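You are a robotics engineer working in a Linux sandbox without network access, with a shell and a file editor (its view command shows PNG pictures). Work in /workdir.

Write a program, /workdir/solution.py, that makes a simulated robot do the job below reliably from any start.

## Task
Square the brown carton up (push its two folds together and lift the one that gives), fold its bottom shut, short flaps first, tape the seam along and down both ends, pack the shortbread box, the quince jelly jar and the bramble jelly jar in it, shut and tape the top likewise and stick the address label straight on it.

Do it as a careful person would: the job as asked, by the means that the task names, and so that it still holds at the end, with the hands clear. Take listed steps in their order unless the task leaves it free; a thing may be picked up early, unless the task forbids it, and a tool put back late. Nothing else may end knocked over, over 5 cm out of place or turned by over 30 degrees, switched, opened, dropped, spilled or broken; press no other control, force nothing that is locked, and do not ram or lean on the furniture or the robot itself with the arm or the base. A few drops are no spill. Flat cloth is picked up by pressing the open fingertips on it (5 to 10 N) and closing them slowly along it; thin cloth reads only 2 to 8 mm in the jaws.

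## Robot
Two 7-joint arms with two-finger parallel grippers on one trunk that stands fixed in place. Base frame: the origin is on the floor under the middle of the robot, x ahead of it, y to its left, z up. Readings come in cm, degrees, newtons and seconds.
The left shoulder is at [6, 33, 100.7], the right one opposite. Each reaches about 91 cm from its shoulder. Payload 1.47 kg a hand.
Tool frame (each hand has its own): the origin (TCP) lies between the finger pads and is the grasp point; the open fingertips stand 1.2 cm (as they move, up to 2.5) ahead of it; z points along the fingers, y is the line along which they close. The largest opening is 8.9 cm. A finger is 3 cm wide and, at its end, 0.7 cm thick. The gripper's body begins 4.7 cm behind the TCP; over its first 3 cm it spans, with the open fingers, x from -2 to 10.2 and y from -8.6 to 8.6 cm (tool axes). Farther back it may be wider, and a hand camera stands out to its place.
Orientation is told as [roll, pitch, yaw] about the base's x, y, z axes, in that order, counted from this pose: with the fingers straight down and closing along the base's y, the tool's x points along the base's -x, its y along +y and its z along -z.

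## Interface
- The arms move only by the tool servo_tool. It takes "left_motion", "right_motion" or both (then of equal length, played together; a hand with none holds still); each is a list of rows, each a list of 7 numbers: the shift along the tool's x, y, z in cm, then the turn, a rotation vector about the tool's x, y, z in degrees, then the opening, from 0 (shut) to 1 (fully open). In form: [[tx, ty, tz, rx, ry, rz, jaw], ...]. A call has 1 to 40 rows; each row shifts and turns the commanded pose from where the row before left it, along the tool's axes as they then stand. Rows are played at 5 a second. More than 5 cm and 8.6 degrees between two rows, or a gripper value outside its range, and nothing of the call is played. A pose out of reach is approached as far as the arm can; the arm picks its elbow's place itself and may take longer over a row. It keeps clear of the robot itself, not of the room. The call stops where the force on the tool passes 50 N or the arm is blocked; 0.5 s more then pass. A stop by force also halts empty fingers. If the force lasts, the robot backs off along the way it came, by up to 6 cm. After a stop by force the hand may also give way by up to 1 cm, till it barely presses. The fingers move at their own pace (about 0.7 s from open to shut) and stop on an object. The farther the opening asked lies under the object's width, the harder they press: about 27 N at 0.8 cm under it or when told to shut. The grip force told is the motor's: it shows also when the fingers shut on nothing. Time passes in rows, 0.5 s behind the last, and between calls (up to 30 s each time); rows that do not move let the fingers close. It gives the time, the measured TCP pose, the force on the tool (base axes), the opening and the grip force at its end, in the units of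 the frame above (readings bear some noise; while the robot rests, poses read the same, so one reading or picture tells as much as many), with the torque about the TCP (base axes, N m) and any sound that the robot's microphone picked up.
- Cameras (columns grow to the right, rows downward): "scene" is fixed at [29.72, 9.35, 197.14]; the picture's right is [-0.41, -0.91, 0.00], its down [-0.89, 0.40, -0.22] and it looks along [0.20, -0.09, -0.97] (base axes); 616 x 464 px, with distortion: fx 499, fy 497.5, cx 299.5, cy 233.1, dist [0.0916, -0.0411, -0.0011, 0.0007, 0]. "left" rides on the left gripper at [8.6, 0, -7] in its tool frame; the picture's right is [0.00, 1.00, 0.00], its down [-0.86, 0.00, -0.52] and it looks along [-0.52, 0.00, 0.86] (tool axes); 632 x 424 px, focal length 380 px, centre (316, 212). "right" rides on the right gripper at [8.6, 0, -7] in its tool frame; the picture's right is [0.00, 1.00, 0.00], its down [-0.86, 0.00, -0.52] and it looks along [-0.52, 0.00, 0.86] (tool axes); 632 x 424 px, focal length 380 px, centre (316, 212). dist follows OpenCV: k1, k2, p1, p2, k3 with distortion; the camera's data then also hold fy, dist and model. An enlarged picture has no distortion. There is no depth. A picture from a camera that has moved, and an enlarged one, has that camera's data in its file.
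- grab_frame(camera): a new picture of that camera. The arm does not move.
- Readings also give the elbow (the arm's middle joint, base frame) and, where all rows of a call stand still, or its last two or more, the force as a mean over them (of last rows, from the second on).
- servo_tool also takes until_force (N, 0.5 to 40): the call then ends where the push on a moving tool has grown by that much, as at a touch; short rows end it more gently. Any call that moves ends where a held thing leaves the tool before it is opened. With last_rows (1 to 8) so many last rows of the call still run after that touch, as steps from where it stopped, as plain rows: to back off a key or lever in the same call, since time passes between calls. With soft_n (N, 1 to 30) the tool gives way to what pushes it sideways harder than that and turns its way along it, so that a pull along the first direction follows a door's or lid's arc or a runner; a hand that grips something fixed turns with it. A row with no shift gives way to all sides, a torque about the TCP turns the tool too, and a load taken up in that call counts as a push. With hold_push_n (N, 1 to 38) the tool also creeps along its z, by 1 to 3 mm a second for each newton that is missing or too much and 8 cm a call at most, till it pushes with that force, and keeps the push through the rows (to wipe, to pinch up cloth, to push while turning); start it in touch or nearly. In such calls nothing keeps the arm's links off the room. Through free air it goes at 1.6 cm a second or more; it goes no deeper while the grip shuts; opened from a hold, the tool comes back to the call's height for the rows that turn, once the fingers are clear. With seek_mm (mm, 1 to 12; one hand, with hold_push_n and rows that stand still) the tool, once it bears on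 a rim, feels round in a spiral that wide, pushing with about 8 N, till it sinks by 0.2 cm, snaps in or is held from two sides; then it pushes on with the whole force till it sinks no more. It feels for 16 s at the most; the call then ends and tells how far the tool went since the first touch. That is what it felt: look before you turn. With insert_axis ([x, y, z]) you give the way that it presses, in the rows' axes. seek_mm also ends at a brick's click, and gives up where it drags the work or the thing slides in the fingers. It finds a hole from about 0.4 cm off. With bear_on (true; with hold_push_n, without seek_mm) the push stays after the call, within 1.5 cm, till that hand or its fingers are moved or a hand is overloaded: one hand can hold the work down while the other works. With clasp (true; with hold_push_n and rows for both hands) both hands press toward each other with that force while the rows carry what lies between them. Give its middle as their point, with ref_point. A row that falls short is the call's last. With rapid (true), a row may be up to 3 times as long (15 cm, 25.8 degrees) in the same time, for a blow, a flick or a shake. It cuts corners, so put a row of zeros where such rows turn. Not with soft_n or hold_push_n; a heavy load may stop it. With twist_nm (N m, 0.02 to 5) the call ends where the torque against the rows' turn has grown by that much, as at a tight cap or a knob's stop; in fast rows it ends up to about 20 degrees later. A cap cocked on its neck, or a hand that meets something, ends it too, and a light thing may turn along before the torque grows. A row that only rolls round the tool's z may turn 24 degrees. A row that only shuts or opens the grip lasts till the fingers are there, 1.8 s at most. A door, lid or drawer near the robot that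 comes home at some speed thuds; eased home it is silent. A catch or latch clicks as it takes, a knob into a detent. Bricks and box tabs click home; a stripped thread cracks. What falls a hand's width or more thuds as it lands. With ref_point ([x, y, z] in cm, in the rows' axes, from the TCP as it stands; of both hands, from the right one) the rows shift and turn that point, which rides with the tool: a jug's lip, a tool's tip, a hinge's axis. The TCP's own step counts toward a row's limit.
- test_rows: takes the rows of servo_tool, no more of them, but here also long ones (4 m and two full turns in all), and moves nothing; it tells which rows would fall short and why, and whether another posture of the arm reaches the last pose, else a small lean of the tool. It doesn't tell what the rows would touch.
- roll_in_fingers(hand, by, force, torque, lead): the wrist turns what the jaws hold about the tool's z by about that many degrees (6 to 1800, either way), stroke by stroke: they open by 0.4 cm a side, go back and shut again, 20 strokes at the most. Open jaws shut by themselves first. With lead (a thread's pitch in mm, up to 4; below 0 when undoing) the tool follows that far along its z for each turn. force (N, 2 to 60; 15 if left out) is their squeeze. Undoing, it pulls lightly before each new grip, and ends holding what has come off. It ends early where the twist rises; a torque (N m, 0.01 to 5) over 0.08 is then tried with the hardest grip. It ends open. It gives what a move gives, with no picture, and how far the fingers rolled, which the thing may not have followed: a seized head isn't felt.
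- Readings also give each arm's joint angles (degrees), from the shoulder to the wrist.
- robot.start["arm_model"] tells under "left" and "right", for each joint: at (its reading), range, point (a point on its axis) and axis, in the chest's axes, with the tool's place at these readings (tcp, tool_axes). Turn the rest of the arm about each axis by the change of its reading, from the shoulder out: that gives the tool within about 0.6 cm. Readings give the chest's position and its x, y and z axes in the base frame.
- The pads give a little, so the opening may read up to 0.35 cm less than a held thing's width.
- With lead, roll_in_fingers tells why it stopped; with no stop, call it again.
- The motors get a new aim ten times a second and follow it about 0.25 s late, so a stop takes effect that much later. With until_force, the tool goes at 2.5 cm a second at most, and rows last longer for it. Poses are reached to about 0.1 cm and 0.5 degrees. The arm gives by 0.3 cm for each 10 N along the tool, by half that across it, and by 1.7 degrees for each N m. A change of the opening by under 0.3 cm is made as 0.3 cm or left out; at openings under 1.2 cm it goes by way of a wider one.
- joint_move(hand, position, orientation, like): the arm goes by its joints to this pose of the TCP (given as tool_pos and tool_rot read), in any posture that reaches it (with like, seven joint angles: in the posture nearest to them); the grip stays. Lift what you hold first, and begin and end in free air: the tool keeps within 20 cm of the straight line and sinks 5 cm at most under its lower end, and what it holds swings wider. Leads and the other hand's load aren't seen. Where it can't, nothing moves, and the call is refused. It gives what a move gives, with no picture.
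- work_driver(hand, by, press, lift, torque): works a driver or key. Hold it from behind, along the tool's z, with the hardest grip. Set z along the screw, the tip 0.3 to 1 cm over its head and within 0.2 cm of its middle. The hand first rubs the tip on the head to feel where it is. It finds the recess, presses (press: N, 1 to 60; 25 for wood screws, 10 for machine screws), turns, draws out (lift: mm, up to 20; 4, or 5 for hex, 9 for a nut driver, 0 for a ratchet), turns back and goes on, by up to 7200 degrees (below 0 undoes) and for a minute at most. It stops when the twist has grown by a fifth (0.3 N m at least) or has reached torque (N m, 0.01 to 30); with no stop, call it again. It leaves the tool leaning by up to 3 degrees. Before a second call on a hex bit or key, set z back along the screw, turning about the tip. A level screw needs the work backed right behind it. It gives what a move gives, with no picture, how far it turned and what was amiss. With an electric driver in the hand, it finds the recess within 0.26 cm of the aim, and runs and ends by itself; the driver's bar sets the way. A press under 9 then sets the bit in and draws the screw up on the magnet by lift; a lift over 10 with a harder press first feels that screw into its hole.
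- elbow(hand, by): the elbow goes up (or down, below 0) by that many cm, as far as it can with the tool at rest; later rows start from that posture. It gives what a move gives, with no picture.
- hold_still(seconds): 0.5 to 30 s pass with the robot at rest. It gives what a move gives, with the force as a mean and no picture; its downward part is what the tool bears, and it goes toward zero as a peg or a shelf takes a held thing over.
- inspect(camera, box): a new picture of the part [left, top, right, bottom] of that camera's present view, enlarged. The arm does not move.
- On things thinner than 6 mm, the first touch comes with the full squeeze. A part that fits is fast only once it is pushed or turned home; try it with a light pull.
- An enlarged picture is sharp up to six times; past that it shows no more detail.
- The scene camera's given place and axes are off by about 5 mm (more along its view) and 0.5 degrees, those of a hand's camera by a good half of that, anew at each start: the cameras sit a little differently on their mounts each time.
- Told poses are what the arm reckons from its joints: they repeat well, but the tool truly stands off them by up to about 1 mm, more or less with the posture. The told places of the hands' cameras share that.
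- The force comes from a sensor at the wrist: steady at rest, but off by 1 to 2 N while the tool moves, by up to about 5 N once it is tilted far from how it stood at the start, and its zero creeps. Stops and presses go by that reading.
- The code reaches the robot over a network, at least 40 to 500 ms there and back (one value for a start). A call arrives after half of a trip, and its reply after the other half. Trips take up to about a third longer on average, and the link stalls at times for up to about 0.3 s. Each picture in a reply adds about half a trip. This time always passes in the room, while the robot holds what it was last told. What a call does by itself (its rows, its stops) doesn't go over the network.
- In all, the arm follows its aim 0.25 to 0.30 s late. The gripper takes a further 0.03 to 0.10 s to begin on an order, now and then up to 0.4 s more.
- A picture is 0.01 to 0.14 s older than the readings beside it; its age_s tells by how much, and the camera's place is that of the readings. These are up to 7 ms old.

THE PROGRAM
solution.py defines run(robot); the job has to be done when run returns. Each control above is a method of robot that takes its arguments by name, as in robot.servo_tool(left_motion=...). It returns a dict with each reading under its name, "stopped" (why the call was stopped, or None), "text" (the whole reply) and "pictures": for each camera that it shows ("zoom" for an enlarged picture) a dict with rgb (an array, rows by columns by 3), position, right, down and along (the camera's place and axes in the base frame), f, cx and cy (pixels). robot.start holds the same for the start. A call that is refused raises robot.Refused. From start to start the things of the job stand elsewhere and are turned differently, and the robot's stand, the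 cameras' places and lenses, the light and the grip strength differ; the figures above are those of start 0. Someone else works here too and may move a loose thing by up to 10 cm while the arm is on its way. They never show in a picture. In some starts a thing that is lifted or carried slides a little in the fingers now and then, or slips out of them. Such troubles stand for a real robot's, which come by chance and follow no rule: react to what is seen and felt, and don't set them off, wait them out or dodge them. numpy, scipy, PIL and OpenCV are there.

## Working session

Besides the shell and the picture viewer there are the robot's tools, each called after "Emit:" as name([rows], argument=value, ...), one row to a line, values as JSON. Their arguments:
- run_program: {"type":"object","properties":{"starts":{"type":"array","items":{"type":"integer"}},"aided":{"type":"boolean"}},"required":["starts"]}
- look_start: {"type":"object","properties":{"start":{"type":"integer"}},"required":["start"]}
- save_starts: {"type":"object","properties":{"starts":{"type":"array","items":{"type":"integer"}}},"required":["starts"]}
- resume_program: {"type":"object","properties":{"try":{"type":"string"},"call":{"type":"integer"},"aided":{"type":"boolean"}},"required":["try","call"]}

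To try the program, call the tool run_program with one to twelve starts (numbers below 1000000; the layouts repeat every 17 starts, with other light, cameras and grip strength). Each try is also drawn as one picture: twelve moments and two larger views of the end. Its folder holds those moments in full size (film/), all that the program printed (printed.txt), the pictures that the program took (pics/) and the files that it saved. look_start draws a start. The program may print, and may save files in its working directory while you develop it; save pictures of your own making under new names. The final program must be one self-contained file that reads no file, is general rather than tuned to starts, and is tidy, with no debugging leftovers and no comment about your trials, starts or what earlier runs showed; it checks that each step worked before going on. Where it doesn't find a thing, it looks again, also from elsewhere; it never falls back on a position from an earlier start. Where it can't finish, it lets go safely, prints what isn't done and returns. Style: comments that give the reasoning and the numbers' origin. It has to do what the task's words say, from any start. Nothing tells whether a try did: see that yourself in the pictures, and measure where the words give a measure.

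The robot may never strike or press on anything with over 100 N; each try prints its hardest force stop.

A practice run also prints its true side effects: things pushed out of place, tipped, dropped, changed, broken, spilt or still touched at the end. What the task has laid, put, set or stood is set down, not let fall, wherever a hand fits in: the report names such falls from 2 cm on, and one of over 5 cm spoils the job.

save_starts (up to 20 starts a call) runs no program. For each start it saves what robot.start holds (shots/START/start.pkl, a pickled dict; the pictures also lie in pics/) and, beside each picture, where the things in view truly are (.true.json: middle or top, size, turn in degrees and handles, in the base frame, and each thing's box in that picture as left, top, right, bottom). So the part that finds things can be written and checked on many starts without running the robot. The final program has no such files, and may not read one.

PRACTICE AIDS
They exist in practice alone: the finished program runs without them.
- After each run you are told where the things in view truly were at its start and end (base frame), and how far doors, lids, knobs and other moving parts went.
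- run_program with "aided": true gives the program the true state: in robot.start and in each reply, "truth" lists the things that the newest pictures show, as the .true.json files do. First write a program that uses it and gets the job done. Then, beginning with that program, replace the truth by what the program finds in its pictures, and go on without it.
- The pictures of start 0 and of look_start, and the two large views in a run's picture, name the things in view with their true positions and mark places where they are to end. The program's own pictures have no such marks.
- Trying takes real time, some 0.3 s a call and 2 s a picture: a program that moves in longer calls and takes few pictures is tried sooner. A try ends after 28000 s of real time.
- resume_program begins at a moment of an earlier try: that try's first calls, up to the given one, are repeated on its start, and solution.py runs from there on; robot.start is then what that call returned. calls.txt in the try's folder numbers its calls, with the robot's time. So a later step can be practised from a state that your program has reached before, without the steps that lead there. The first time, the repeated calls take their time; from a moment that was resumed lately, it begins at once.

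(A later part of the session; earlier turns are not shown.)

```bash
cd /workdir; cat src/p0_head.py; cat src/p2_move.py
```

```text
"""Makes up the flat carton, packs it, tapes it and labels it.

Lengths are in cm, angles in degrees and forces in newtons, in the base frame.
The file has four parts: geometry, seeing, moving, and the steps of the job.
"""
import contextlib
import math
import re
from collections import namedtuple

import cv2
import numpy as np
from scipy.spatial.transform import Rotation

# ---------------------------------------------------------------- geometry

X, Y, UP = np.eye(3)
HANDS = ("left", "right")
SHOULDER = {"left": np.array([6, 33, 100.7]), "right": np.array([6, -33, 100.7])}
FINGERS_DOWN = np.diag([-1.0, 1.0, -1.0])  # the tool's axes at roll, pitch and yaw 0

# The carton, measured on it. Its creases lie in the board's inner face.
LENGTH, WIDTH, BOARD, FLAP = 21.0, 12.0, 0.35, 6.1
LONG_WALL, SHORT_WALL = 9.1, 8.4  # the short flaps are creased one board lower at each end
OPEN_END = LONG_WALL / 2 + FLAP  # from the walls' middle to the rim of open flaps
SHUT_END = LONG_WALL / 2 + BOARD  # and to the outside of shut ones
SIDE = WIDTH / 2 + BOARD
END = LENGTH / 2 + BOARD


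class Failed(Exception):
    """A step did not work and cannot be made good."""


def vec(*values):
    return np.array(values, float)


def unit(v):
    return np.asarray(v, float) / np.linalg.norm(v)


def sind(angle):
    return math.sin(math.radians(angle))


def cosd(angle):
    return math.cos(math.radians(angle))


def wrap(angle, period=360):
    return (angle + period / 2) % period - period / 2


def heading(yaw):
    return vec(cosd(yaw), sind(yaw), 0)


def bearing(v):
    return math.degrees(math.atan2(v[1], v[0]))


def flat_distance(a, b):
    return math.hypot(a[0] - b[0], a[1] - b[1])


def turn(axis, angle):
    return cv2.Rodrigues(unit(axis) * math.radians(angle))[0]


def rpy(roll, pitch, yaw):
    return Rotation.from_euler("xyz", [roll, pitch, yaw], degrees=True).as_matrix() @ FINGERS_DOWN


def frame(z, x):
    """Axes with the given z, and x as near to the given one as can be."""
    z = unit(z)
    x = unit(x - z * np.dot(x, z))
    return np.column_stack([x, np.cross(z, x), z])


# ---------------------------------------------------------------- moving

Pose = namedtuple("Pose", "at axes jaw", defaults=(None,))  # of the TCP; jaw None: as it is
STROKE = 8.88  # the jaws' full opening
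HALF_FINGER = 1.5
MOST_ROWS = 40  # in one call
CAMERA_AT = vec(8.6, 0, -7)  # in the tool's frame, with the picture's right, down and depth
CAMERA_AXES = np.array([[0, 1, 0], [-0.856, 0, -0.517], [-0.517, 0, 0.856]])
READY = {"left": vec(55, 31, 106), "right": vec(55, -31, 106)}  # 10 cm above the tallest carton
EASY_JOINTS = (0, 10, 0, 100, 0, 70, 0)  # elbow up and every joint far from its ends
# From the arm's model: upper arm and forearm (65) less a margin, and the wrist's middle,
# which lies behind the TCP and beside the tool's axis.
ARM, WRIST, WRIST_OFFSET = 63.0, 24.7, 7.6


class Setback(Exception):
    """A move went otherwise than meant; the step may be tried afresh."""


class Dropped(Setback):
    """The held thing has left the fingers."""


def tips_at(point, axes, jaw):
    """The pose that has the middle between the fingertips at point.

    The fingers swing on links of 5.5 cm, so they reach farther the more they close.
    """
    ahead = math.sqrt(5.5 ** 2 - (jaw * STROKE / 2 - 0.9) ** 2) - 2.98
    return Pose(point - axes[:, 2] * ahead, axes, jaw)


def camera_at(eye, target, up=X):
    """The pose, with open fingers, from which the hand's camera looks from eye at target."""
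    along = unit(target - eye)
    right = unit(np.cross(along, up))
    axes = np.column_stack([right, np.cross(along, right), along]) @ CAMERA_AXES
    axes = Rotation.from_matrix(axes).as_matrix()
    return Pose(eye - axes @ CAMERA_AT, axes, 1)


def shifted(pose, shift, jaw=None):
    return Pose(pose.at + shift, pose.axes, pose.jaw if jaw is None else jaw)


def beyond_reach(hand, pose):
    x, y, z = pose.axes.T @ (pose.at - SHOULDER[hand])
    return max(0, math.hypot(math.hypot(x, y) - WRIST_OFFSET, z - WRIST) - ARM)


def within_reach(hand, pose):
    """The pose, drawn in toward the shoulder as far as the arm needs."""
    inward = -heading(bearing(pose.at - pose.axes[:, 2] * WRIST - SHOULDER[hand]))
    for _ in range(3):
        pose = shifted(pose, inward * beyond_reach(hand, pose))
    return pose


def leant(hand, pose):
    """The pose, with the wrist tipped toward the shoulder as far as the arm needs, and that angle."""
    axis = np.cross(pose.at - SHOULDER[hand], UP)
    for angle in range(46):
        tipped = pose._replace(axes=turn(axis, angle) @ pose.axes)
        if not beyond_reach(hand, tipped):
            break
    return tipped, angle


class Arms:
    """Moves the hands through poses in the base frame and keeps track of where they are told to be.

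    That is not where they are: the arms give like springs, and a push is made by aiming
    into the thing.
    """

    def __init__(self, robot):
        self.robot = robot
        self.last = robot.start
        self.aim = {hand: Pose(None, None, 1) for hand in HANDS}
        self.carrying = None  # the hand that holds a thing; no move changes its grip
        self.heard = []
        self.settle()

    def measured(self, hand):
        return Pose(vec(*self.last[hand + "_tool_pos"]), rpy(*self.last[hand + "_tool_rot"]), self.aim[hand].jaw)

    def force(self, hand):
        return vec(*self.last[hand + "_ft_force"])

    def width(self, hand):
        return self.last[hand + "_grip_width"]

    def settle(self, hands=HANDS):
        """Takes the measured pose for the aim, as the robot does after a stop."""
        for hand in hands:
            self.aim[hand] = self.measured(hand)

    def note(self, reply):
        """Takes in a move's reply, and returns why it was stopped, if it was."""
        self.last = reply
        self.heard += re.findall(r"rip|snap|thud", " ".join(re.findall(r"heard: (.*)", reply["text"])))
        hand = self.carrying
        if hand and re.search(rf"\({hand} hand\): the held thing left|^(?!.*hand\)).*held thing left", reply["stopped"] or ""):
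            self.carrying = None
            self.settle()
            raise Dropped(f"the {hand} hand lost what it held")
        return reply["stopped"]

    def interpolate(self, paths, step, swing):
        """One pose a row for each hand; the hands pass their n-th waypoints together."""
        trails = {hand: [self.aim[hand]] for hand in paths}
        for k in range(max(map(len, paths.values()))):
            legs = {}
            for hand, path in paths.items():
                here, there = trails[hand][-1], path[min(k, len(path) - 1)]
                legs[hand] = (here, there.at - here.at, Rotation.from_matrix(here.axes.T @ there.axes).as_rotvec(),
                              here.jaw if there.jaw is None or hand == self.carrying else there.jaw)
            count = max(1, *(math.ceil(max(np.linalg.norm(shift) / step, np.degrees(np.linalg.norm(spin)) / swing))
                             for _, shift, spin, _ in legs.values()))
            for hand, (here, shift, spin, jaw) in legs.items():
                trails[hand] += [Pose(here.at + shift * s, here.axes @ cv2.Rodrigues(spin * s)[0], jaw)
                                 for s in np.arange(1, count + 1) / count]
        return {hand: trail[1:] for hand, trail in trails.items()}

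    def rows(self, hand, trail):
        rows = []
        for here, there in zip([self.aim[hand]] + trail, trail):
            spin = Rotation.from_matrix(here.axes.T @ there.axes).as_rotvec(degrees=True)
            rows.append([float(v) for v in (*here.axes.T @ (there.at - here.at), *spin, min(1, max(0, there.jaw)))])
        return rows

    def move(self, step=4.0, swing=8.0, touch=None, **paths):
        """Plays lists of poses (left=, right=), at most step cm and swing degrees a row.

        With touch, it ends where the push has grown by that much, and returns whether it did.
        """
        trails, shortfalls = self.interpolate(paths, step, swing), 0
        while trails:
            motions = {hand + "_motion": self.rows(hand, trail[:MOST_ROWS]) for hand, trail in trails.items()}
            before = dict(self.aim)
            stop = self.note(self.robot.servo_tool(**motions, **({"until_force": touch} if touch else {})))
            text = self.last["text"]
            row = re.search(r"(?:stopped in|as far as the arm can:) row (\d+)", text)
            done = min(int(row[1]) if row else MOST_ROWS, *map(len, trails.values()))
            self.aim.update({hand: trail[done - 1] for hand, trail in trails.items()})
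            short = re.findall(r"(left|right) hand out of reach", text)
            self.settle(HANDS if stop else short)
            shortfalls += bool(short)
            if "as was asked" in text:
                return True
            if stop and "left the tool" not in text:
                raise Setback(f"the arm was stopped: {stop}")
            if "leant on" in text or shortfalls > 2:
                raise Setback("the arm met something or fell short")
            rest = {hand: trail[done:] for hand, trail in trails.items() if trail[done:]}
            if stop:
                # Card that only passed between the fingers counts as held too. Go on, and
                # give a resting hand back the push that the stop took from it.
                rest = {hand: trails[hand][done - 1:] if hand in trails else [before[hand]] for hand in HANDS}
            trails = rest and self.interpolate(rest, step * 1.05, swing * 1.05)
        return False

    def go(self, hand, *poses, **options):
        return self.move(**{hand: poses}, **options)

    def shift(self, hand, shift, **options):
        return self.go(hand, shifted(self.aim[hand], shift), **options)

    def approach(self, **options):
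        """A move through what should be free air. 10 N is twice the sensor's error on the move."""
        if self.move(touch=10, **options):
            raise Setback("something was in the way")

    def grip(self, hand, jaw):
        self.go(hand, *[self.aim[hand]._replace(jaw=jaw)] * 2)

    def press(self, hand, normal, force, zero, stiffness=15, limit=2.5):
        """Creeps against a face until it pushes back with that force; at most limit cm."""
        gone = 0
        for _ in range(14):
            missing = force - (self.force(hand) - zero) @ normal
            if abs(missing) < max(1, 0.12 * force):
                break
            creep = float(np.clip(missing / stiffness, -0.5, 0.5))
            gone += creep
            if gone > limit:
                raise Setback("what was to be pressed gave way")
            self.shift(hand, -normal * creep)
        return gone

    def travel(self, hand, pose, like=EASY_JOINTS):
        """A long way through free air. It goes by the joints, which rows would wind up to their ends."""
        pose = within_reach(hand, pose)
        goal = dict(hand=hand, position=pose.at.tolist(), like=[float(q) for q in like],
                    orientation=Rotation.from_matrix(pose.axes @ FINGERS_DOWN).as_euler("xyz", degrees=True).tolist())
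        # From a stretched or twisted posture there may be no way. Rows then bring the hand high
        # in front of its shoulder, where it has room to swing, and next lower its fingers.
        here = self.aim[hand]
        roomy = here._replace(at=READY[hand] + UP * 6)
        lowered = roomy._replace(axes=cv2.Rodrigues(np.cross(UP, here.axes[:, 2]))[0] @ here.axes)
        for detour in (roomy, lowered, None):
            try:
                stop = self.note(self.robot.joint_move(**goal))
                break
            except self.robot.Refused as refusal:
                if detour is None:
                    raise Setback(f"the {hand} arm finds no way: {refusal}") from None
                self.go(hand, within_reach(hand, detour))
        self.settle(HANDS if stop else [hand])
        if stop:
            raise Setback(f"the arm was stopped: {stop}")
        if pose.jaw not in (None, self.aim[hand].jaw):
            self.grip(hand, pose.jaw)

    def raise_elbow(self, hand):
        with contextlib.suppress(self.robot.Refused):  # it is as high as it goes
            self.settle(HANDS if self.note(self.robot.elbow(hand=hand, by=8)) else [hand])

    def ready(self, hand):
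        if np.linalg.norm(self.aim[hand].at - READY[hand]) > 1:
            self.travel(hand, Pose(READY[hand], rpy(0, 0, 180)))
```

```bash
cd /workdir; cat src/p1_see.py
```

```text
# ---------------------------------------------------------------- seeing
#
# Only the hands' cameras are used: they are the truer ones and can go close.
# Each thing is a set of convex bodies of one colour. Its outline is first slid
# over a plan of the table, and then drawn onto the edges in the pictures.

PLAN_STEP = 0.5
PLAN_X = np.arange(35, 105, PLAN_STEP)  # all that the arms reach, and a margin
PLAN_Y = np.arange(-100, 100, PLAN_STEP)
MOUNT_ERROR = vec(*[math.radians(0.3)] * 3, 0.25, 0.25, 0.5)  # of a hand's camera, as specified


class View:
    """A picture with its pixels sorted by colour."""

    def __init__(self, picture, mount):
        self.mount = mount  # turn and shift that correct the camera's told place; shared
        self.eye = vec(*picture["position"])
        self.axes = np.array([picture[k] for k in ("right", "down", "along")], float)
        self.focal, self.centre = picture["f"], vec(picture["cx"], picture["cy"])
        self.size = picture["rgb"].shape[:2]
        # Log ratios of the channels, less those of the green table top, depend neither on
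        # the light's strength nor on its cast. The limits lie midway between the colours.
        logs = np.log(cv2.GaussianBlur(picture["rgb"].astype(np.float32), (0, 0), 0.8) + 4)
        light, red, blue = logs[..., 1], logs[..., 0] - logs[..., 1], logs[..., 2] - logs[..., 1]
        top = (abs(red + 0.12) < 0.16) & (abs(blue + 0.2) < 0.22) & (red + blue < -0.12) & (light > 3.8)
        if not top.any():
            top[:] = True
        light, red, blue = (c - np.median(c[top]) for c in (light, red, blue))
        self.light, self.red, self.blue = light, red, blue
        table = (red > -0.25) & (red - blue < 0.33) & (red + blue < 0.14) & (blue < 0.16) & (light > -1.2)
        dark = (light < -0.9) & (abs(red) < 0.6) & ~table
        white = (light > 0.3) & (red + blue > 0.08) & (red < 0.4)
        self.masks = {
            "table": table,
            "ground": table | ((red > 0.4) & (red < 0.95) & (blue > -0.36 * red) & (light > -1.5)),  # or the floor
            "dark": dark,
            "card": (red > 0.15) & (red < 0.9) & (blue < -0.42 * red) & (red - blue > 0.33),
            "red": ((red + 2.5 * blue > 0.9) & (red > 0.5) & (light + red > -0.7)
                    | (red > 0.38) & (blue > 0.08) & (light > -0.2)),  # or pink with glare
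            "blue": (blue - red > 0.35) & (blue > 0.2) & (red < 0),
            "green": (red < -0.25) & (blue < 0),
            "white": white,
        }
        for name in ("red", "blue", "white"):  # print and glare count as part of a thing
            mask = cv2.medianBlur(self.masks[name].astype(np.uint8), 3)
            for rim in cv2.findContours(mask, cv2.RETR_EXTERNAL, cv2.CHAIN_APPROX_SIMPLE)[0]:
                hull = cv2.convexHull(rim)
                whole = cv2.contourArea(rim) > 0.8 * cv2.contourArea(hull)
                cv2.drawContours(mask, [hull if whole else rim], -1, 1, cv2.FILLED)
            self.masks[name] = mask > 0
        # The box is green round white panels, which join its parts where glare has split them.
        green = cv2.medianBlur(self.masks["green"].astype(np.uint8), 3)
        _, patches = cv2.connectedComponents(cv2.dilate(green | self.masks["white"], np.ones((5, 5), np.uint8)))
        for patch in np.unique(patches[green > 0]):
            cv2.fillConvexPoly(green, cv2.convexHull(cv2.findNonZero(green * (patches == patch))), 1)
        self.masks["green"] = green > 0

    def against(self, colour):
        """Where a thing of that colour surely is not.

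        Card bears tape and print and has dark edges; glare may whiten any colour.
        """
        if colour == "card":
            return self.masks["ground"]
        return ~self.masks[colour] & ((self.light < 0.3) | (colour == "white"))

    def project(self, points, mount=None):
        mount = self.mount if mount is None else mount
        local = (points - self.eye) @ self.axes.T
        local = local + np.cross(mount[:3], local) + mount[3:]
        return self.centre - 0.5 + self.focal * local[..., :2] / np.maximum(local[..., 2:], 1)

    def sample(self, image, pixels):
        """The image at these pixels; zero outside the picture."""
        return cv2.remap(image.astype(np.float32), pixels.astype(np.float32), None, cv2.INTER_LINEAR)

    def plan(self, image, height):
        """The image laid onto the plan's grid at that height."""
        grid = np.dstack(np.broadcast_arrays(PLAN_X[:, None], PLAN_Y[None], height))
        return self.sample(image, self.project(grid))


def slab(corner, *edges):
    return np.array([corner + i * edges[0] + j * edges[1] + k * edges[2]
                     for i in (0, 1) for j in (0, 1) for k in (0, 1)])


def block(middle, size):
    return slab(vec(*middle) - vec(*size) / 2, *np.diag(size))


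def drum(middle, radius, low, high):
    return np.array([vec(*middle, z) + heading(a) * radius for a in range(0, 360, 15) for z in (low, high)])


def carton_bodies(skew, first, second):
    """The twelve panels: x along the carton, z toward the first end, origin between the walls.

    skew is the angle between the walls; first and second are how far the flaps of the two
    ends are folded in, in the order front (-y), +x, back, -x.
    """
    across = heading(skew) * WIDTH
    start = -X * LENGTH / 2 - Y * WIDTH / 2
    corners = [start, start + X * LENGTH, start + X * LENGTH + across, start + across]
    bodies = []
    for i in range(4):
        a, b = corners[i], corners[(i + 1) % 4]
        along = unit(b - a)
        out = vec(along[1], -along[0], 0)
        height = SHORT_WALL if i % 2 else LONG_WALL
        lap, inset = 0.15, 0.22  # a wall runs on past its crease; a flap stops short of it
        bodies.append(slab(a - along * lap - UP * height / 2, b - a + 2 * lap * along, UP * height, out * BOARD))
        for end, angle in ((UP, first[i]), (-UP, second[i])):
            bodies.append(slab(a + along * inset + end * height / 2, b - a - 2 * inset * along,
                               (end * cosd(angle) - out * sind(angle)) * FLAP,
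                               (out * cosd(angle) + end * sind(angle)) * BOARD))
    return bodies


# bodies(*form) gives the bodies over the origin on the table. form holds the expected values
# of what may bend, slack their spread. level is the height at which the plan is searched,
# period the turn after which the thing looks the same (0 if round).
Shape = namedtuple("Shape", "colour bodies level period form slack", defaults=((), ()))
Found = namedtuple("Found", "at yaw form match")


def lying(skew, slack, far_shut=False):
    """The carton on a long wall, its origin under that wall's middle; form: skew, flaps."""
    def bodies(skew, *flaps):
        onto_side = np.array([[1, 0, 0], [0, 0, -1], [0, 1, 0]])
        return [b @ onto_side.T + UP * SIDE for b in carton_bodies(skew, flaps[:4], flaps[4:])]
    flaps = [0] * 4 + [90 * far_shut] * 4
    return Shape("card", bodies, 0.5 + 6 * sind(skew), 360 if far_shut or skew < 80 else 180,
                 (skew, *flaps), (slack, *[0.1 + slack / 4] * 8))


def standing(foot, short=0, far=0, near=0, slack=6):
    """The carton on an end, foot under the walls' middle; form: skew, upper flaps, lower flaps."""
    def bodies(skew, *flaps):
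        return [b - X * WIDTH / 2 * cosd(skew) + UP * foot for b in carton_bodies(skew, flaps[:4], flaps[4:])]
    lower, give = (90, 0.1) if foot == SHUT_END else (0, 2)
    return Shape("card", bodies, foot, 180, (90, near, short, far, short, *[lower] * 4),
                 (1.5, *[slack] * 4, *[give] * 4))


def label_at(height, droop=0, slack=0.1):
    """The label with its middle at that height and its +x end hanging down; form: height, droop."""
    def bodies(height, droop):
        return [block((0, 0, 0), (10, 5.6, 0.02)) @ turn(Y, droop).T + UP * height]
    return Shape("white", bodies, height, 360 if droop else 180, (height, droop), (slack, 10 * slack))


# The other things, measured on them. The gun's origin is under the middle of its handle.
FLAT, SQUARED, SEALED = lying(2, 0.5), lying(85, 5), standing(SHUT_END, 90, 90, 90, 3)
HUB = vec(12.95, 2.78, 5.45)  # the top of the tape roll's red middle
GUN = Shape("red", lambda: [block((0.6, 0, 2.9), (12.8, 1.9, 2.6)), drum(HUB[:2], 3.58, HUB[2] - 0.1, HUB[2])], 5, 360)
LABEL = label_at(7.5)  # on its stand
SHORTBREAD = Shape("green", lambda: [block((0, 0, 2.25), (11, 5, 4.5))], 3, 180)
QUINCE, BRAMBLE = (Shape(c, lambda: [drum((0, 0), 2.25, 5.0, 6.0)], 5.5, 0) for c in ("red", "blue"))  # their lids


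def fallen_lid(colour):
    """The lid of a jar that lies on its side, with its axis along x."""
    return Shape(colour, lambda: [drum((0, 0), 2.25, -0.5, 0.5) @ turn(Y, 90) + UP * 2.6], 3, 180)


def placed(shape, table, x, y, yaw, *form):
    spin = turn(UP, yaw).T
    return [b @ spin + vec(x, y, table) for b in shape.bodies(*form)]


def silhouette(size, outlines):
    mask = np.zeros(size, np.uint8)
    for points in outlines:
        cv2.fillConvexPoly(mask, cv2.convexHull(np.round(points * 16).astype(np.int32)), 1, shift=4)
    return mask


def search_plan(views, shape, table, guess, yaws, radius):
    """The x, y and yaw at which the thing's colour best fills its outline and ends at it."""
    level = table + shape.level
    evidence = []
    for view in views:
        mine = view.masks[shape.colour]
        hidden = view.masks["dark"] & ~mine & (shape.colour != "white")  # behind a finger
        evidence.append(view.plan(np.where(mine, 1, -1) * ~hidden, level))
    witnesses = sum(view.plan(np.ones(view.size), level) for view in views)
    allowed = np.hypot(PLAN_X[:, None] - guess[0], PLAN_Y[None] - guess[1]) < radius
    half = 60  # cells; the flat carton reaches 25 cm from its origin
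    best = (-np.inf,)
    for yaw in yaws:
        bodies = placed(shape, table, *guess[:2], yaw, *shape.form)
        score = 0
        for view, seen in zip(views, evidence):
            cast = [view.eye + (b - view.eye) * (level - view.eye[2]) / (b[:, 2:] - view.eye[2]) for b in bodies]
            inner = silhouette((2 * half + 1,) * 2, [(c[:, 1::-1] - guess[1::-1]) / PLAN_STEP + half for c in cast])
            ring = cv2.dilate(inner, np.ones((5, 5), np.uint8)) - inner
            pattern = (inner / inner.sum() - ring / ring.sum()).astype(np.float32)
            score = score + cv2.filter2D(seen, -1, pattern, borderType=cv2.BORDER_CONSTANT)
        score /= np.maximum(1, cv2.filter2D(witnesses, -1, abs(pattern) / 2))  # the mean over the views
        i, j = np.unravel_index(np.argmax(np.where(allowed, score, -np.inf)), allowed.shape)
        best = max(best, (score[i, j], PLAN_X[i], PLAN_Y[j], yaw))
    return vec(*best[1:])


def edge_matches(view, shape, bodies, span):
    """Points on the outline (as weights on the bodies' corners), their outward normals, and how
    many pixels out from each the picture's edge lies (nan where there is none within span)."""
    outlines = [view.project(b) for b in bodies]
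    corners = np.vstack(outlines)
    weights, normals, first = [], [], 0
    for points in outlines:
        hull = cv2.convexHull(points.astype(np.float32), returnPoints=False).ravel() + first
        for i, j in zip(hull, np.roll(hull, -1)):
            step = corners[j] - corners[i]
            count = int(np.clip(np.linalg.norm(step) / 4 + 0.5, 0, 100))
            for share in (np.arange(count) + 0.5) / max(count, 1):
                row = np.zeros(len(corners))
                row[[i, j]] = 1 - share, share
                weights.append(row)
                normals.append(unit(step) @ [[0, -1], [1, 0]])
        first += len(points)
    weights, normals = np.reshape(weights, (-1, len(corners))), np.reshape(normals, (-1, 2))
    if len(weights):
        beyond = (weights @ corners)[:, None] + normals[:, None] * vec(2, 4)[:, None]
        free = view.sample(1 - silhouette(view.size, outlines), beyond).min(1) > 0.6
        weights, normals = weights[free], normals[free]
    if not len(weights):
        return weights, normals, np.zeros(0)
    steps = np.arange(-span - 3, span + 4.0)
    lines = (weights @ corners)[:, None] + normals[:, None] * steps[:, None]
    mine = view.sample(view.masks[shape.colour], lines)
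    rest = view.sample(view.against(shape.colour), lines)
    edge = ((rest[:, 3:-3] < 0.5) & (rest[:, 4:-2] >= 0.5) & (rest[:, 6:] >= 0.5)
            & (np.maximum(mine[:, :-6], mine[:, 2:-4]) > 0.5))
    where = steps[3:-3] + (0.5 - rest[:, 3:-3]) / np.maximum(rest[:, 4:-2] - rest[:, 3:-3], 1e-3)
    where = np.where(edge, where, np.inf)
    offsets = where[np.arange(len(where)), np.argmin(abs(where), 1)]
    return weights, normals, np.where(np.isfinite(offsets), offsets, np.nan)


def agreement(views, shape, bodies):
    """Near 1 if the colour fills the outline and ends there, to 0.3 cm; parts out of view count against it."""
    right = wrong = in_view = 0
    for view in views:
        outlines = [view.project(b) for b in bodies]
        corners = np.vstack(outlines)
        in_view += np.mean(np.all((corners > 0) & (corners < view.size[::-1]), 1))
        inside = silhouette(view.size, outlines)
        cm = view.focal / np.linalg.norm(bodies[0].mean(0) - view.eye)
        depth, gap = (cv2.distanceTransform(m, cv2.DIST_L2, 3) / cm for m in (inside, 1 - inside))
        mine = view.masks[shape.colour]
        hidden = view.masks["dark"] & ~mine
        right += np.sum(mine & (depth > 0))
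        wrong += (np.sum(view.against(shape.colour) & ~hidden & (depth > 0.3)) + np.sum(mine & (gap > 0.3) & (gap < 2))
                  + 0.1 * np.sum(hidden & (depth > 0.3)))
    return min(1, in_view) * right / max(1, right + 5 * wrong)


def fit(views, shape, table, pose, mounts=()):
    """Draws the outline onto the pictures' edges by robust least squares, from pose on.

    The given camera mounts are fitted along with it and corrected in place.
    """
    own = 3 + len(shape.form)
    values = np.concatenate([pose, shape.form, *mounts])
    prior = np.concatenate([pose, shape.form, np.zeros(6 * len(mounts))])
    spread = np.concatenate([[5, 5, 20], shape.slack, *[MOUNT_ERROR] * len(mounts)])

    def projected(values):
        corners = np.vstack(placed(shape, table, *values[:own]))
        trial = {id(m): values[own + 6 * k:own + 6 * k + 6] for k, m in enumerate(mounts)}
        return [view.project(corners, trial.get(id(view.mount))) for view in views]

    for span in (18, 14, 10, 7, 5, 4, 3, 3):
        bodies = placed(shape, table, *values[:own])
        matches = [edge_matches(view, shape, bodies, span) for view in views]
        offsets = np.concatenate([m[2] for m in matches])
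        seen = np.isfinite(offsets)
        if seen.sum() < 12:
            return Found(vec(*values[:2], table), values[2], values[3:own], 0.0)

        def outward(values):
            return np.concatenate([np.sum(w @ p * n, 1) for (w, n, _), p in zip(matches, projected(values))])[seen]

        base = outward(values)
        slope = np.array([outward(values + d) - base for d in np.diag(spread * 1e-3)]).T * 1e3
        step = np.zeros(len(values))
        for _ in range(4):
            # Neighbours on one edge share their error, so each counts as good to 2 pixels only.
            trust = 1 / (1 + ((offsets[seen] - slope @ step) / (span / 3)) ** 2) / 2 ** 2
            step = np.linalg.solve(slope.T * trust @ slope + np.eye(len(step)),
                                   slope.T * trust @ offsets[seen] + (prior - values) / spread)
        values = values + step * spread
        for k, mount in enumerate(mounts):
            mount[:] = values[own + 6 * k:own + 6 * k + 6]
    match = agreement(views, shape, placed(shape, table, *values[:own]))
    return Found(vec(*values[:2], table), values[2], values[3:own], match)


def find(views, shape, table, guess, yaw=0, radius=200, yaw_range=180):
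    """Looks for the thing within radius of guess and yaw_range of yaw."""
    reach = min(yaw_range, shape.period / 2)
    x, y, yaw = search_plan(views, shape, table, guess, yaw + np.arange(-reach, reach + 1, 10), radius)
    yaws = yaw + np.arange(-6, 7, 3) if shape.period else [0]
    return fit(views, shape, table, search_plan(views, shape, table, vec(x, y), yaws, 5))
```

```bash
cd /workdir; sed -n 1,420p src/p3_job.py
```

```text
# ---------------------------------------------------------------- the job

TABLE_HEIGHT = 74.0  # a standard bench; the first touch makes it exact
WORK_X = 61.5  # the carton is well on the table here, and both arms reach all its sides
CROSSWISE = -90  # the carton's yaw when its length runs from left to right
GOOD_MATCH = 0.72  # a true fit gives over 0.85, one on another thing under 0.6

# width is where the fingers grip, radius covers the footprint, lean is how far the hand leans
# on it, and slot is its place in the carton: along, across, and the hand's yaw to the carton.
Good = namedtuple("Good", "name shape width height radius lean slot")
GOODS = (Good("shortbread box", SHORTBREAD, 5.0, 4.5, 6.0, 0, (3.3, 0.0, 180)),
         Good("quince jelly jar", QUINCE, 4.5, 6.0, 2.6, 8, (-3.3, 2.95, 180)),
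         Good("bramble jelly jar", BRAMBLE, 4.5, 6.0, 2.6, 8, (-3.3, -2.95, 0)))
UPRIGHT_REACH = 69.5  # from the shoulder, with the fingers straight down and the elbow still bent

# The gun is held from above near the front of its handle, as close to its centre of weight as
# the fingers get. The lower edge of its nose and the roller's axle are given in the tool's frame.
GUN_LENGTH = 24.5  # from the middle of the handle to the nose
NOSE, TAIL, ROLLER, ROLLER_RADIUS = vec(-21.7, 0, 3.1), 8.7, vec(-20.5, -3.17, 0.2), 1.2
PINCHED = 3.2  # from the label's middle to the fingertips
TAPE_DOWN = 4.2  # how far the tape goes down the ends: nearly half the wall


def carton_axes(yaw):
    """Along the carton, to the robot's right, and across it, away from the robot."""
    return heading(yaw), heading(yaw + 90)


def flap_stances(foot):
    """The upright carton from open to shut. A flap springs back by nearly half of its fold."""
    return [standing(foot, *flaps) for flaps in ((0, 0, 0), (50, 0, 0), (86, 50, 0), (86, 50, 50))]


def clasp(middle, yaw, gap, pitch, toe):
    """Both hands with their fingertips gap outside the short walls, toed in toward middle.

    Two spread fingertips a side hold the carton against turning between them.
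    """
    along, across = carton_axes(yaw)
    poses = {}
    for hand, out, lift, inward in zip(HANDS, (-along, along), np.broadcast_to(pitch, 2), np.broadcast_to(toe, 2)):
        forward = across * sind(lift) - UP * cosd(lift)
        axes = frame(forward * cosd(inward) - out * sind(inward), out)
        poses[hand] = tips_at(middle + out * (END + gap) + axes[:, 0] * HALF_FINGER, axes, 0.4)
    return poses


def on_nose(nose, yaw, pitch):
    """The right hand's pose with the gun's nose there, pointing along yaw and down by pitch."""
    axes = frame(-UP * cosd(pitch) - heading(yaw) * sind(pitch), UP * sind(pitch) - heading(yaw) * cosd(pitch))
    return Pose(nose - axes @ NOSE, axes, 0.6)


def gun_way(gun, home):
    """The right hand's poses from the lying gun till it hangs nose down, and its joints at the first.

    The gun is nose heavy and may swivel in the fingers, so its nose stays close over the table
    until it is upright. It is turned half round, which unwinds the last joint: steeply, to keep
    the handle off the carton, and a little to the left of its home, to keep the roll off the label.
    """
    nose = gun.at + heading(gun.yaw) * GUN_LENGTH
    end = vec(58, home.at[1] + 4.5, gun.at[2] + 3.5)
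    outward = bearing(end - SHOULDER["right"])
    spin = wrap(bearing(gun.at - SHOULDER["right"]) - gun.yaw - 179) - 1
    way = [on_nose(nose, gun.yaw, 0)]
    way += [within_reach("right", on_nose(nose + UP * 0.4, gun.yaw + spin * pitch / 600, pitch))
            for pitch in (2, 12, 24, 35)]
    nose = (way[-1].at + way[-1].axes @ NOSE) * vec(1, 1, 0) + UP * end[2]
    spin += wrap(outward + 180 - gun.yaw - spin)
    stations = [(nose + (end - nose) * s, gun.yaw + spin * s, 36 + 21 * sind(gun.yaw + spin * s) ** 2)
                for s in np.linspace(0.12, 1, 9)]
    stations += [(end + vec(x, 0, z), outward + 180, pitch) for x, z, pitch in ((5, 0, 63), (11, 0, 90), (11, 7, 90))]
    way += [within_reach("right", on_nose(*station)) for station in stations]
    return way, (outward, 20, 0, 80, 0, 80, np.clip(spin, -165, 165))


def pinch(middle, yaw, tilt, jaw=0):
    """The right hand, tilted down, with its fingertips at the near end of a label that lies there."""
    along = heading(yaw)
    return tips_at(middle - along * PINCHED, frame(along * cosd(tilt) - UP * sind(tilt), np.cross(along, UP)), jaw)


def together(stations):
    return {hand: [poses[hand] for poses in stations] for hand in HANDS}


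class Job:
    def __init__(self, robot):
        self.robot = robot
        self.arms = Arms(robot)
        self.table = TABLE_HEIGHT
        self.mounts = {hand: np.zeros(6) for hand in HANDS}
        self.views = []  # the newest pictures of the carton, while it has not been touched since
        self.carton = self.gun = self.gun_home = self.label = None
        self.goods = {}
        self.fallen = set()  # the jars that were last seen lying; their place is then that of the lid
        self.free = None  # the plan's cells where the table is bare
        self.put_back = None  # takes what a hand carries back to where it came from

    # ------------------------------------------------------------ looking

    def picture(self, hand):
        return View(self.robot.grab_frame(camera=hand)["pictures"][hand], self.mounts[hand])

    def look(self, **poses):
        """A picture from each of these poses; the hands then go back to their starting posture."""
        views = []
        for hand, pose in poses.items():
            self.arms.ready("right" if hand == "left" else "left")
            self.arms.travel(hand, pose)
            views.append(self.picture(hand))
        self.arms.ready(hand)
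        return views

    def stand_aside(self, hand, room=36):
        side = 1 if hand == "left" else -1
        y = side * max(side * self.carton.at[1] + room, 30)
        self.arms.travel(hand, Pose(vec(48, y, self.table + 37), rpy(0, 10, 180)))

    def overview(self, y):
        """High over the table's front edge: the picture takes in a strip 80 cm wide."""
        return camera_at(vec(48, y, self.table + 50), vec(60, y, self.table))

    def overviews(self, name, hand, views=()):
        """The given pictures, and then new ones of that hand's half of the table, till a thing is found."""
        if views:
            yield views
        for y in (30, 55, 8, 42):
            yield self.look(**{hand: self.overview(y if hand == "left" else -y)})
        raise Failed(f"the {name} is not to be seen")

    def search(self, shape, name, hand, views=(), least=GOOD_MATCH, **limits):
        for views in self.overviews(name, hand, views):
            found = find(views, shape, self.table, vec(WORK_X, views[0].eye[1]), **limits)
            if found.match > least:
                return found

    def carton_view(self, hand):
        """From the front and the side, so that the upright corners stand against the table."""
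        x, y = min(self.carton.at[0], 66), self.carton.at[1]
        side = 1 if hand == "left" else -1
        return camera_at(vec(x - 17, y + 17 * side, self.table + 46), vec(x - 3, y + 2 * side, self.table + 6))

    def see_carton(self, *shapes):
        """Finds the carton in whichever of these stances fits best, and returns that one's number."""
        for again in (False, True):
            if again or not self.views:
                self.views = self.look(**{hand: self.carton_view(hand) for hand in HANDS})
            fits = [find(self.views, shape, self.table, self.carton.at, CROSSWISE, 30, 80) for shape in shapes]
            best = int(np.argmax([found.match for found in fits]))
            moved = flat_distance(fits[best].at, self.carton.at)
            if fits[best].match > GOOD_MATCH / 2:
                self.carton = fits[best]
            if fits[best].match > GOOD_MATCH and (again or moved < 12):
                return best
        raise Failed("the carton does not stand as it should")

    def survey(self):
        for hand in sorted(HANDS, key=lambda h: flat_distance(self.arms.aim[h].at, READY[h]), reverse=True):
            self.arms.ready(hand)
        views = self.look(left=self.overview(28), right=self.overview(-30))
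        self.free = sum(view.plan(view.masks["table"], self.table) for view in views) > 0.5
        self.carton = self.search(FLAT, "flat carton", "left", views, yaw=CROSSWISE, yaw_range=80)
        for good in GOODS:
            self.search_good(good, views[:1])
        self.gun = self.search(GUN, "tape gun", "right", views[1:])
        self.label = self.search(LABEL, "label", "right", views[1:])

    def feel_table(self):
        """Touches the table's top on the clear spot nearest to the middle of the work."""
        room = cv2.distanceTransform(self.free.astype(np.uint8), cv2.DIST_L2, 5) * PLAN_STEP
        far = np.hypot(PLAN_X[:, None] - 58, PLAN_Y[None] - self.gun.at[1] - 6)
        i, j = np.unravel_index(np.argmin(far + 1000 * (room < 3)), far.shape)
        hand = "left" if PLAN_Y[j] > 0 else "right"
        down = tips_at(vec(PLAN_X[i], PLAN_Y[j], self.table), rpy(0, 0, 180), 0)
        self.arms.travel(hand, shifted(down, UP * 18))
        self.arms.go(hand, shifted(down, UP * 4))
        if not self.arms.go(hand, shifted(down, -UP * 2), step=0.3, touch=3):
            raise Setback("the table is not where it was seen")
        felt = self.arms.measured(hand).at[2] - down.at[2]
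        self.arms.shift(hand, UP * 18)
        self.arms.ready(hand)
        self.table += felt

    # ------------------------------------------------------------ trying and checking

    def achieve(self, done, action, tries=3):
        """Repeats an action until a look shows that it has worked."""
        trouble = "it did not come out right"
        for _ in range(tries):
            if self.attempt(done):
                return
            try:
                action()
            except Setback as setback:
                trouble = str(setback)
                self.withdraw()
            self.views = []
        if not self.attempt(done):
            raise Failed(trouble)

    def attempt(self, action, tries=4):
        """Repeats an action that checks itself."""
        for _ in range(tries):
            try:
                return action()
            except Setback as setback:
                trouble = str(setback)
                self.views = []
                self.withdraw()
        raise Failed(trouble)

    def withdraw(self):
        """Brings both hands clear and empty. What one of them still carries goes back to its place."""
        arms = self.arms
        for hand in sorted(HANDS, key=lambda h: h == arms.carrying):
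            for let_go in (self.put_back, self.put_back, self.put_down):
                if hand == arms.carrying:
                    with contextlib.suppress(Setback):
                        let_go()
            with contextlib.suppress(Setback):  # the other hand may still come clear
                here = arms.measured(hand)
                if here.at[2] < self.table + 26:
                    back = shifted(here, UP * 1.5 - here.axes[:, 2] * 4)
                    high = shifted(back, UP * max(0, self.table + 28 - back.at[2]))
                    arms.go(hand, within_reach(hand, back), within_reach(hand, high), step=2)
                if arms.carrying:
                    self.stand_aside(hand, 50)
        for hand in HANDS:
            with contextlib.suppress(Setback):
                arms.ready(hand)

    def put_down(self):
        """The last resort: lowers what is carried until it rests on whatever is below, and lets go."""
        arms, hand = self.arms, self.arms.carrying
        arms.shift(hand, UP * (self.table + 2.5 - arms.aim[hand].at[2]), step=0.5, touch=3)
        arms.carrying = None
        arms.grip(hand, 1)

    # ------------------------------------------------------------ making room

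    def work_y(self, beside_gun):
        """So far left of the gun's handle, but no farther right than the left arm reaches."""
        return max(self.gun.at[1] + beside_gun, -5)

    def in_the_way(self, x, y, radius):
        """Whether the flat carton, or the left hand at the carton's end, will pass over this spot.

        The hand and its camera stand out 28 cm from the carton's middle when it clasps, and its
        knuckles would meet the standing flaps when it takes a good from within 18 cm.
        """
        zones = (5, self.work_y(31) + 28), (9, self.work_y(31) + 18), (12, self.work_y(32.5) + 13)
        return np.any([(x - radius < WORK_X + depth) & (y - radius < edge) for depth, edge in zones], 0)

    def extra_lean(self, good, at):
        """Leaning the hand brings the wrist nearer to the shoulder, for things beyond upright reach."""
        beyond = flat_distance(at, SHOULDER["left"]) - UPRIGHT_REACH
        return max(0, math.degrees(math.asin(np.clip(beyond / WRIST, -1, 0.7))) - good.lean)

    def needs_parking(self, good):
        found = self.goods[good]
        ends = [0] if good.shape.period == 0 else [-3.5, 3.5]  # the box counts as two discs
        discs = [found.at + heading(found.yaw) * end for end in ends]
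        return self.extra_lean(good, found.at) > 1 or any(self.in_the_way(x, y, 2.8) for x, y, _ in discs)

    def parking_spot(self, good, farthest=np.inf):
        """The nearest clear spot out of the way, and the height at which the good can get there."""
        x, y = np.meshgrid(PLAN_X, PLAN_Y, indexing="ij")
        start = self.goods[good].at
        room = cv2.distanceTransform(self.free.astype(np.uint8), cv2.DIST_L2, 5) * PLAN_STEP
        reach = np.hypot(x - SHOULDER["left"][0], y - SHOULDER["left"][1])
        usable = (room > good.radius + 2) & (reach < UPRIGHT_REACH - 1) & (x < farthest)
        usable &= ~self.in_the_way(x, y, good.radius + 0.7)
        length = np.maximum(np.hypot(x - start[0], y - start[1]), 0.1)
        crossed = np.zeros_like(usable)
        for other, found in self.goods.items():
            if other is not good:
                dx, dy = found.at[:2] - start[:2]
                usable &= np.hypot(x - found.at[0], y - found.at[1]) > good.radius + other.radius + 3
                share = np.clip(((x - start[0]) * dx + (y - start[1]) * dy) / length ** 2, 0, 1)
                crossed |= (np.hypot((x - start[0]) * share - dx, (y - start[1]) * share - dy)
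                            < good.radius + other.radius + 1.5)
        if not usable.any():
            raise Failed(f"there is no room to put the {good.name} aside")
        best = np.unravel_index(np.argmin(np.where(usable, length + 10 * crossed, np.inf)), x.shape)
        return vec(x[best], y[best], self.table), 8 if crossed[best] else 2

    def mark_free(self, good):
        at = self.goods[good].at
        self.free |= (np.hypot(PLAN_X[:, None] - at[0], PLAN_Y[None] - at[1]) < good.radius + 3) & (
            PLAN_X[:, None] > PLAN_X[self.free.sum(1) > 40][0])

    def make_room(self):
        for good in sorted(GOODS, key=lambda g: -self.goods[g].at[1]):
            self.achieve(lambda: not self.needs_parking(good), lambda: self.park(good), tries=4)

    def park(self, good):
        self.make_graspable(good)
        start = self.pick(good)
        self.mark_free(good)
        spot, lift = self.parking_spot(good)
        end = start._replace(at=vec(*spot[:2], start.at[2]))
        self.arms.go("left", within_reach("left", shifted(start, UP * lift)), shifted(end, UP * lift), step=2)
        self.set_down(good, end)
        self.goods[good] = self.goods[good]._replace(at=spot)
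        self.make_graspable(good)
        self.arms.go("left", within_reach("left", shifted(self.arms.aim["left"], UP * 8)))

    # ------------------------------------------------------------ handling the goods

    def grasp_pose(self, good):
        """The left hand's pose on the good, and its axes once the good hangs square in the jaws."""
        found = self.goods[good]
        outward = bearing(found.at - SHOULDER["left"])
        if good.shape.period:
            yaw = outward + wrap(found.yaw - outward, 180)
        else:
            def clear(yaw):  # the open fingers stand 3.5 to 4.7 cm from the jar's axis
                fingers = [found.at + heading(yaw + 90) * side for side in (-4.1, 4.1)]
                return min([4.5] + [flat_distance(f, o.at) for f in fingers for g, o in self.goods.items() if g is not good])
            yaw = max((outward + d for d in (0, 25, -25, 50, -50, 75)), key=clear)
        extra = self.extra_lean(good, found.at)
        axes = turn(np.cross(heading(outward), UP), extra) @ rpy(0, good.lean, 180 + yaw)
        at = vec(*found.at[:2], self.table + good.height + 0.6)  # high, to keep the hand above the flaps
        return Pose(at, axes, (good.width + 2.6) / STROKE), rpy(0, good.lean + extra * cosd(yaw - outward), 180 + yaw)

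    def see_good(self, good, views, guess, radius):
        """Whether the good shows there; if so, its place is noted."""
        found = find(views, good.shape, self.table, guess, radius=radius)
        if found.match > GOOD_MATCH:
            self.fallen.discard(good)
        elif good.shape.period == 0:
            found = find(views, fallen_lid(good.shape.colour), self.table, guess, radius=radius)
            if found.match < 0.5:  # the jar may hide a part of it
                return False
            self.fallen.add(good)
        else:
            return False
        self.goods[good] = found
        return True

    def search_good(self, good, views=()):
        for views in self.overviews(good.name, "left", views):
            if self.see_good(good, views, vec(WORK_X + 10, 35), 45):
                return

    def go_over(self, grasp):
        """Brings the open left hand 9 cm behind that pose, by a high way if it has far to go."""
        above, here = within_reach("left", shifted(grasp, -grasp.axes[:, 2] * 9, 1)), self.arms.aim["left"]
        if flat_distance(here.at, above.at) > 5 or np.trace(here.axes.T @ above.axes) < 2:  # turned by 60
            self.arms.go("left", within_reach("left", shifted(here, UP * max(0, self.table + 24 - here.at[2]))))
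            self.arms.travel("left", above._replace(at=vec(*above.at[:2], self.table + 26)))
        self.arms.go("left", above)
        return above

    def hover(self, good):
        """Finds the good from close over it, until it stays where it was seen."""
        for _ in range(4):
            before = self.goods[good]
            above = self.go_over(self.grasp_pose(good)[0])
            for aside in (0, 12, -12):  # glare on its top moves with the camera
                if aside:
                    eye = above.at + above.axes @ (CAMERA_AT + Y * aside) + UP * 10
                    way = shifted(above, UP * 12), camera_at(eye, before.at, above.axes[:, 0])
                    self.arms.go("left", *[within_reach("left", pose) for pose in way])
                if self.see_good(good, [self.picture("left")], before.at, 14):
                    break
            else:
                self.search_good(good)
            if flat_distance(self.goods[good].at, before.at) < 2:
                return
        raise Setback(f"the {good.name} does not stay in its place")

    def make_graspable(self, good):
        """Finds the good anew, and sets right what a fall or another hand has done to it."""
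        for _ in range(3):
            self.hover(good)
            found = self.goods[good]
            crosswise = abs(sind(found.yaw - bearing(found.at - SHOULDER["left"]))) if good.shape.period else 0
            if good in self.fallen:
                self.stand_up(good)
            elif self.extra_lean(good, found.at) * crosswise > 13:  # the far finger would pass over it
                self.draw_near(good)
            else:
                return
        raise Setback(f"the {good.name} cannot be taken as it lies")

    def draw_near(self, good):
        """Slides the box into upright reach under the spread fingertips, clear of the other goods."""
        arms, found = self.arms, self.goods[good]
        outward, beyond = bearing(found.at - SHOULDER["left"]), flat_distance(found.at, SHOULDER["left"]) - UPRIGHT_REACH
        end = max((found.at - heading(outward + d) * beyond for d in (0, 20, -20)), key=lambda at: min(
            [10] + [flat_distance(at, other.at) for other in self.goods.values() if other is not found]))
        axes = rpy(0, self.extra_lean(good, found.at) + 3, 180 + outward)
        top = tips_at(found.at + UP * good.height + axes[:, 0] * HALF_FINGER, axes, 0.3)
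        self.go_over(shifted(top, UP * 2))
        arms.approach(left=[shifted(top, UP)], step=1)
        arms.press("left", UP, 7, arms.force("left"))
        arms.shift("left", end - found.at, step=1)
        arms.shift("left", UP * 6)
        self.goods[good] = found._replace(at=end)

    def stand_up(self, good):
        """Takes a fallen jar by its body and stands it on a clear spot near the table's front edge.

        The hand leans over the lid by 15 degrees at first, and the other way by 66 at last, where it
        nearly touches the table. The jar rights itself from what is left of the quarter turn.
        """
        arms, lid = self.arms, self.goods[good].at
        view, = self.look(left=camera_at(lid + vec(-1, 0, 32), lid))
        if not self.see_good(good, [view], lid, 14) or good not in self.fallen:
            return
        lid, axis = self.goods[good].at, heading(self.goods[good].yaw)
        sides = np.array([[lid + axis * s * side + UP * good.radius for s in np.linspace(1.5, 5, 15)] for side in (1, -1)])
        bare = view.sample(view.masks["table"], view.project(sides)).sum(1)
        axis *= 1 if bare[0] > bare[1] else -1  # from the base to the lid, beyond which the table shows
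        held = 3.2  # the fingers take it that far from its base
        grasp, _ = leant("left", Pose(lid - axis * (5.5 - held) + UP * 3.3, frame(-UP * cosd(15) - axis * sind(15), axis), 0.9))
        self.mark_free(good)
```

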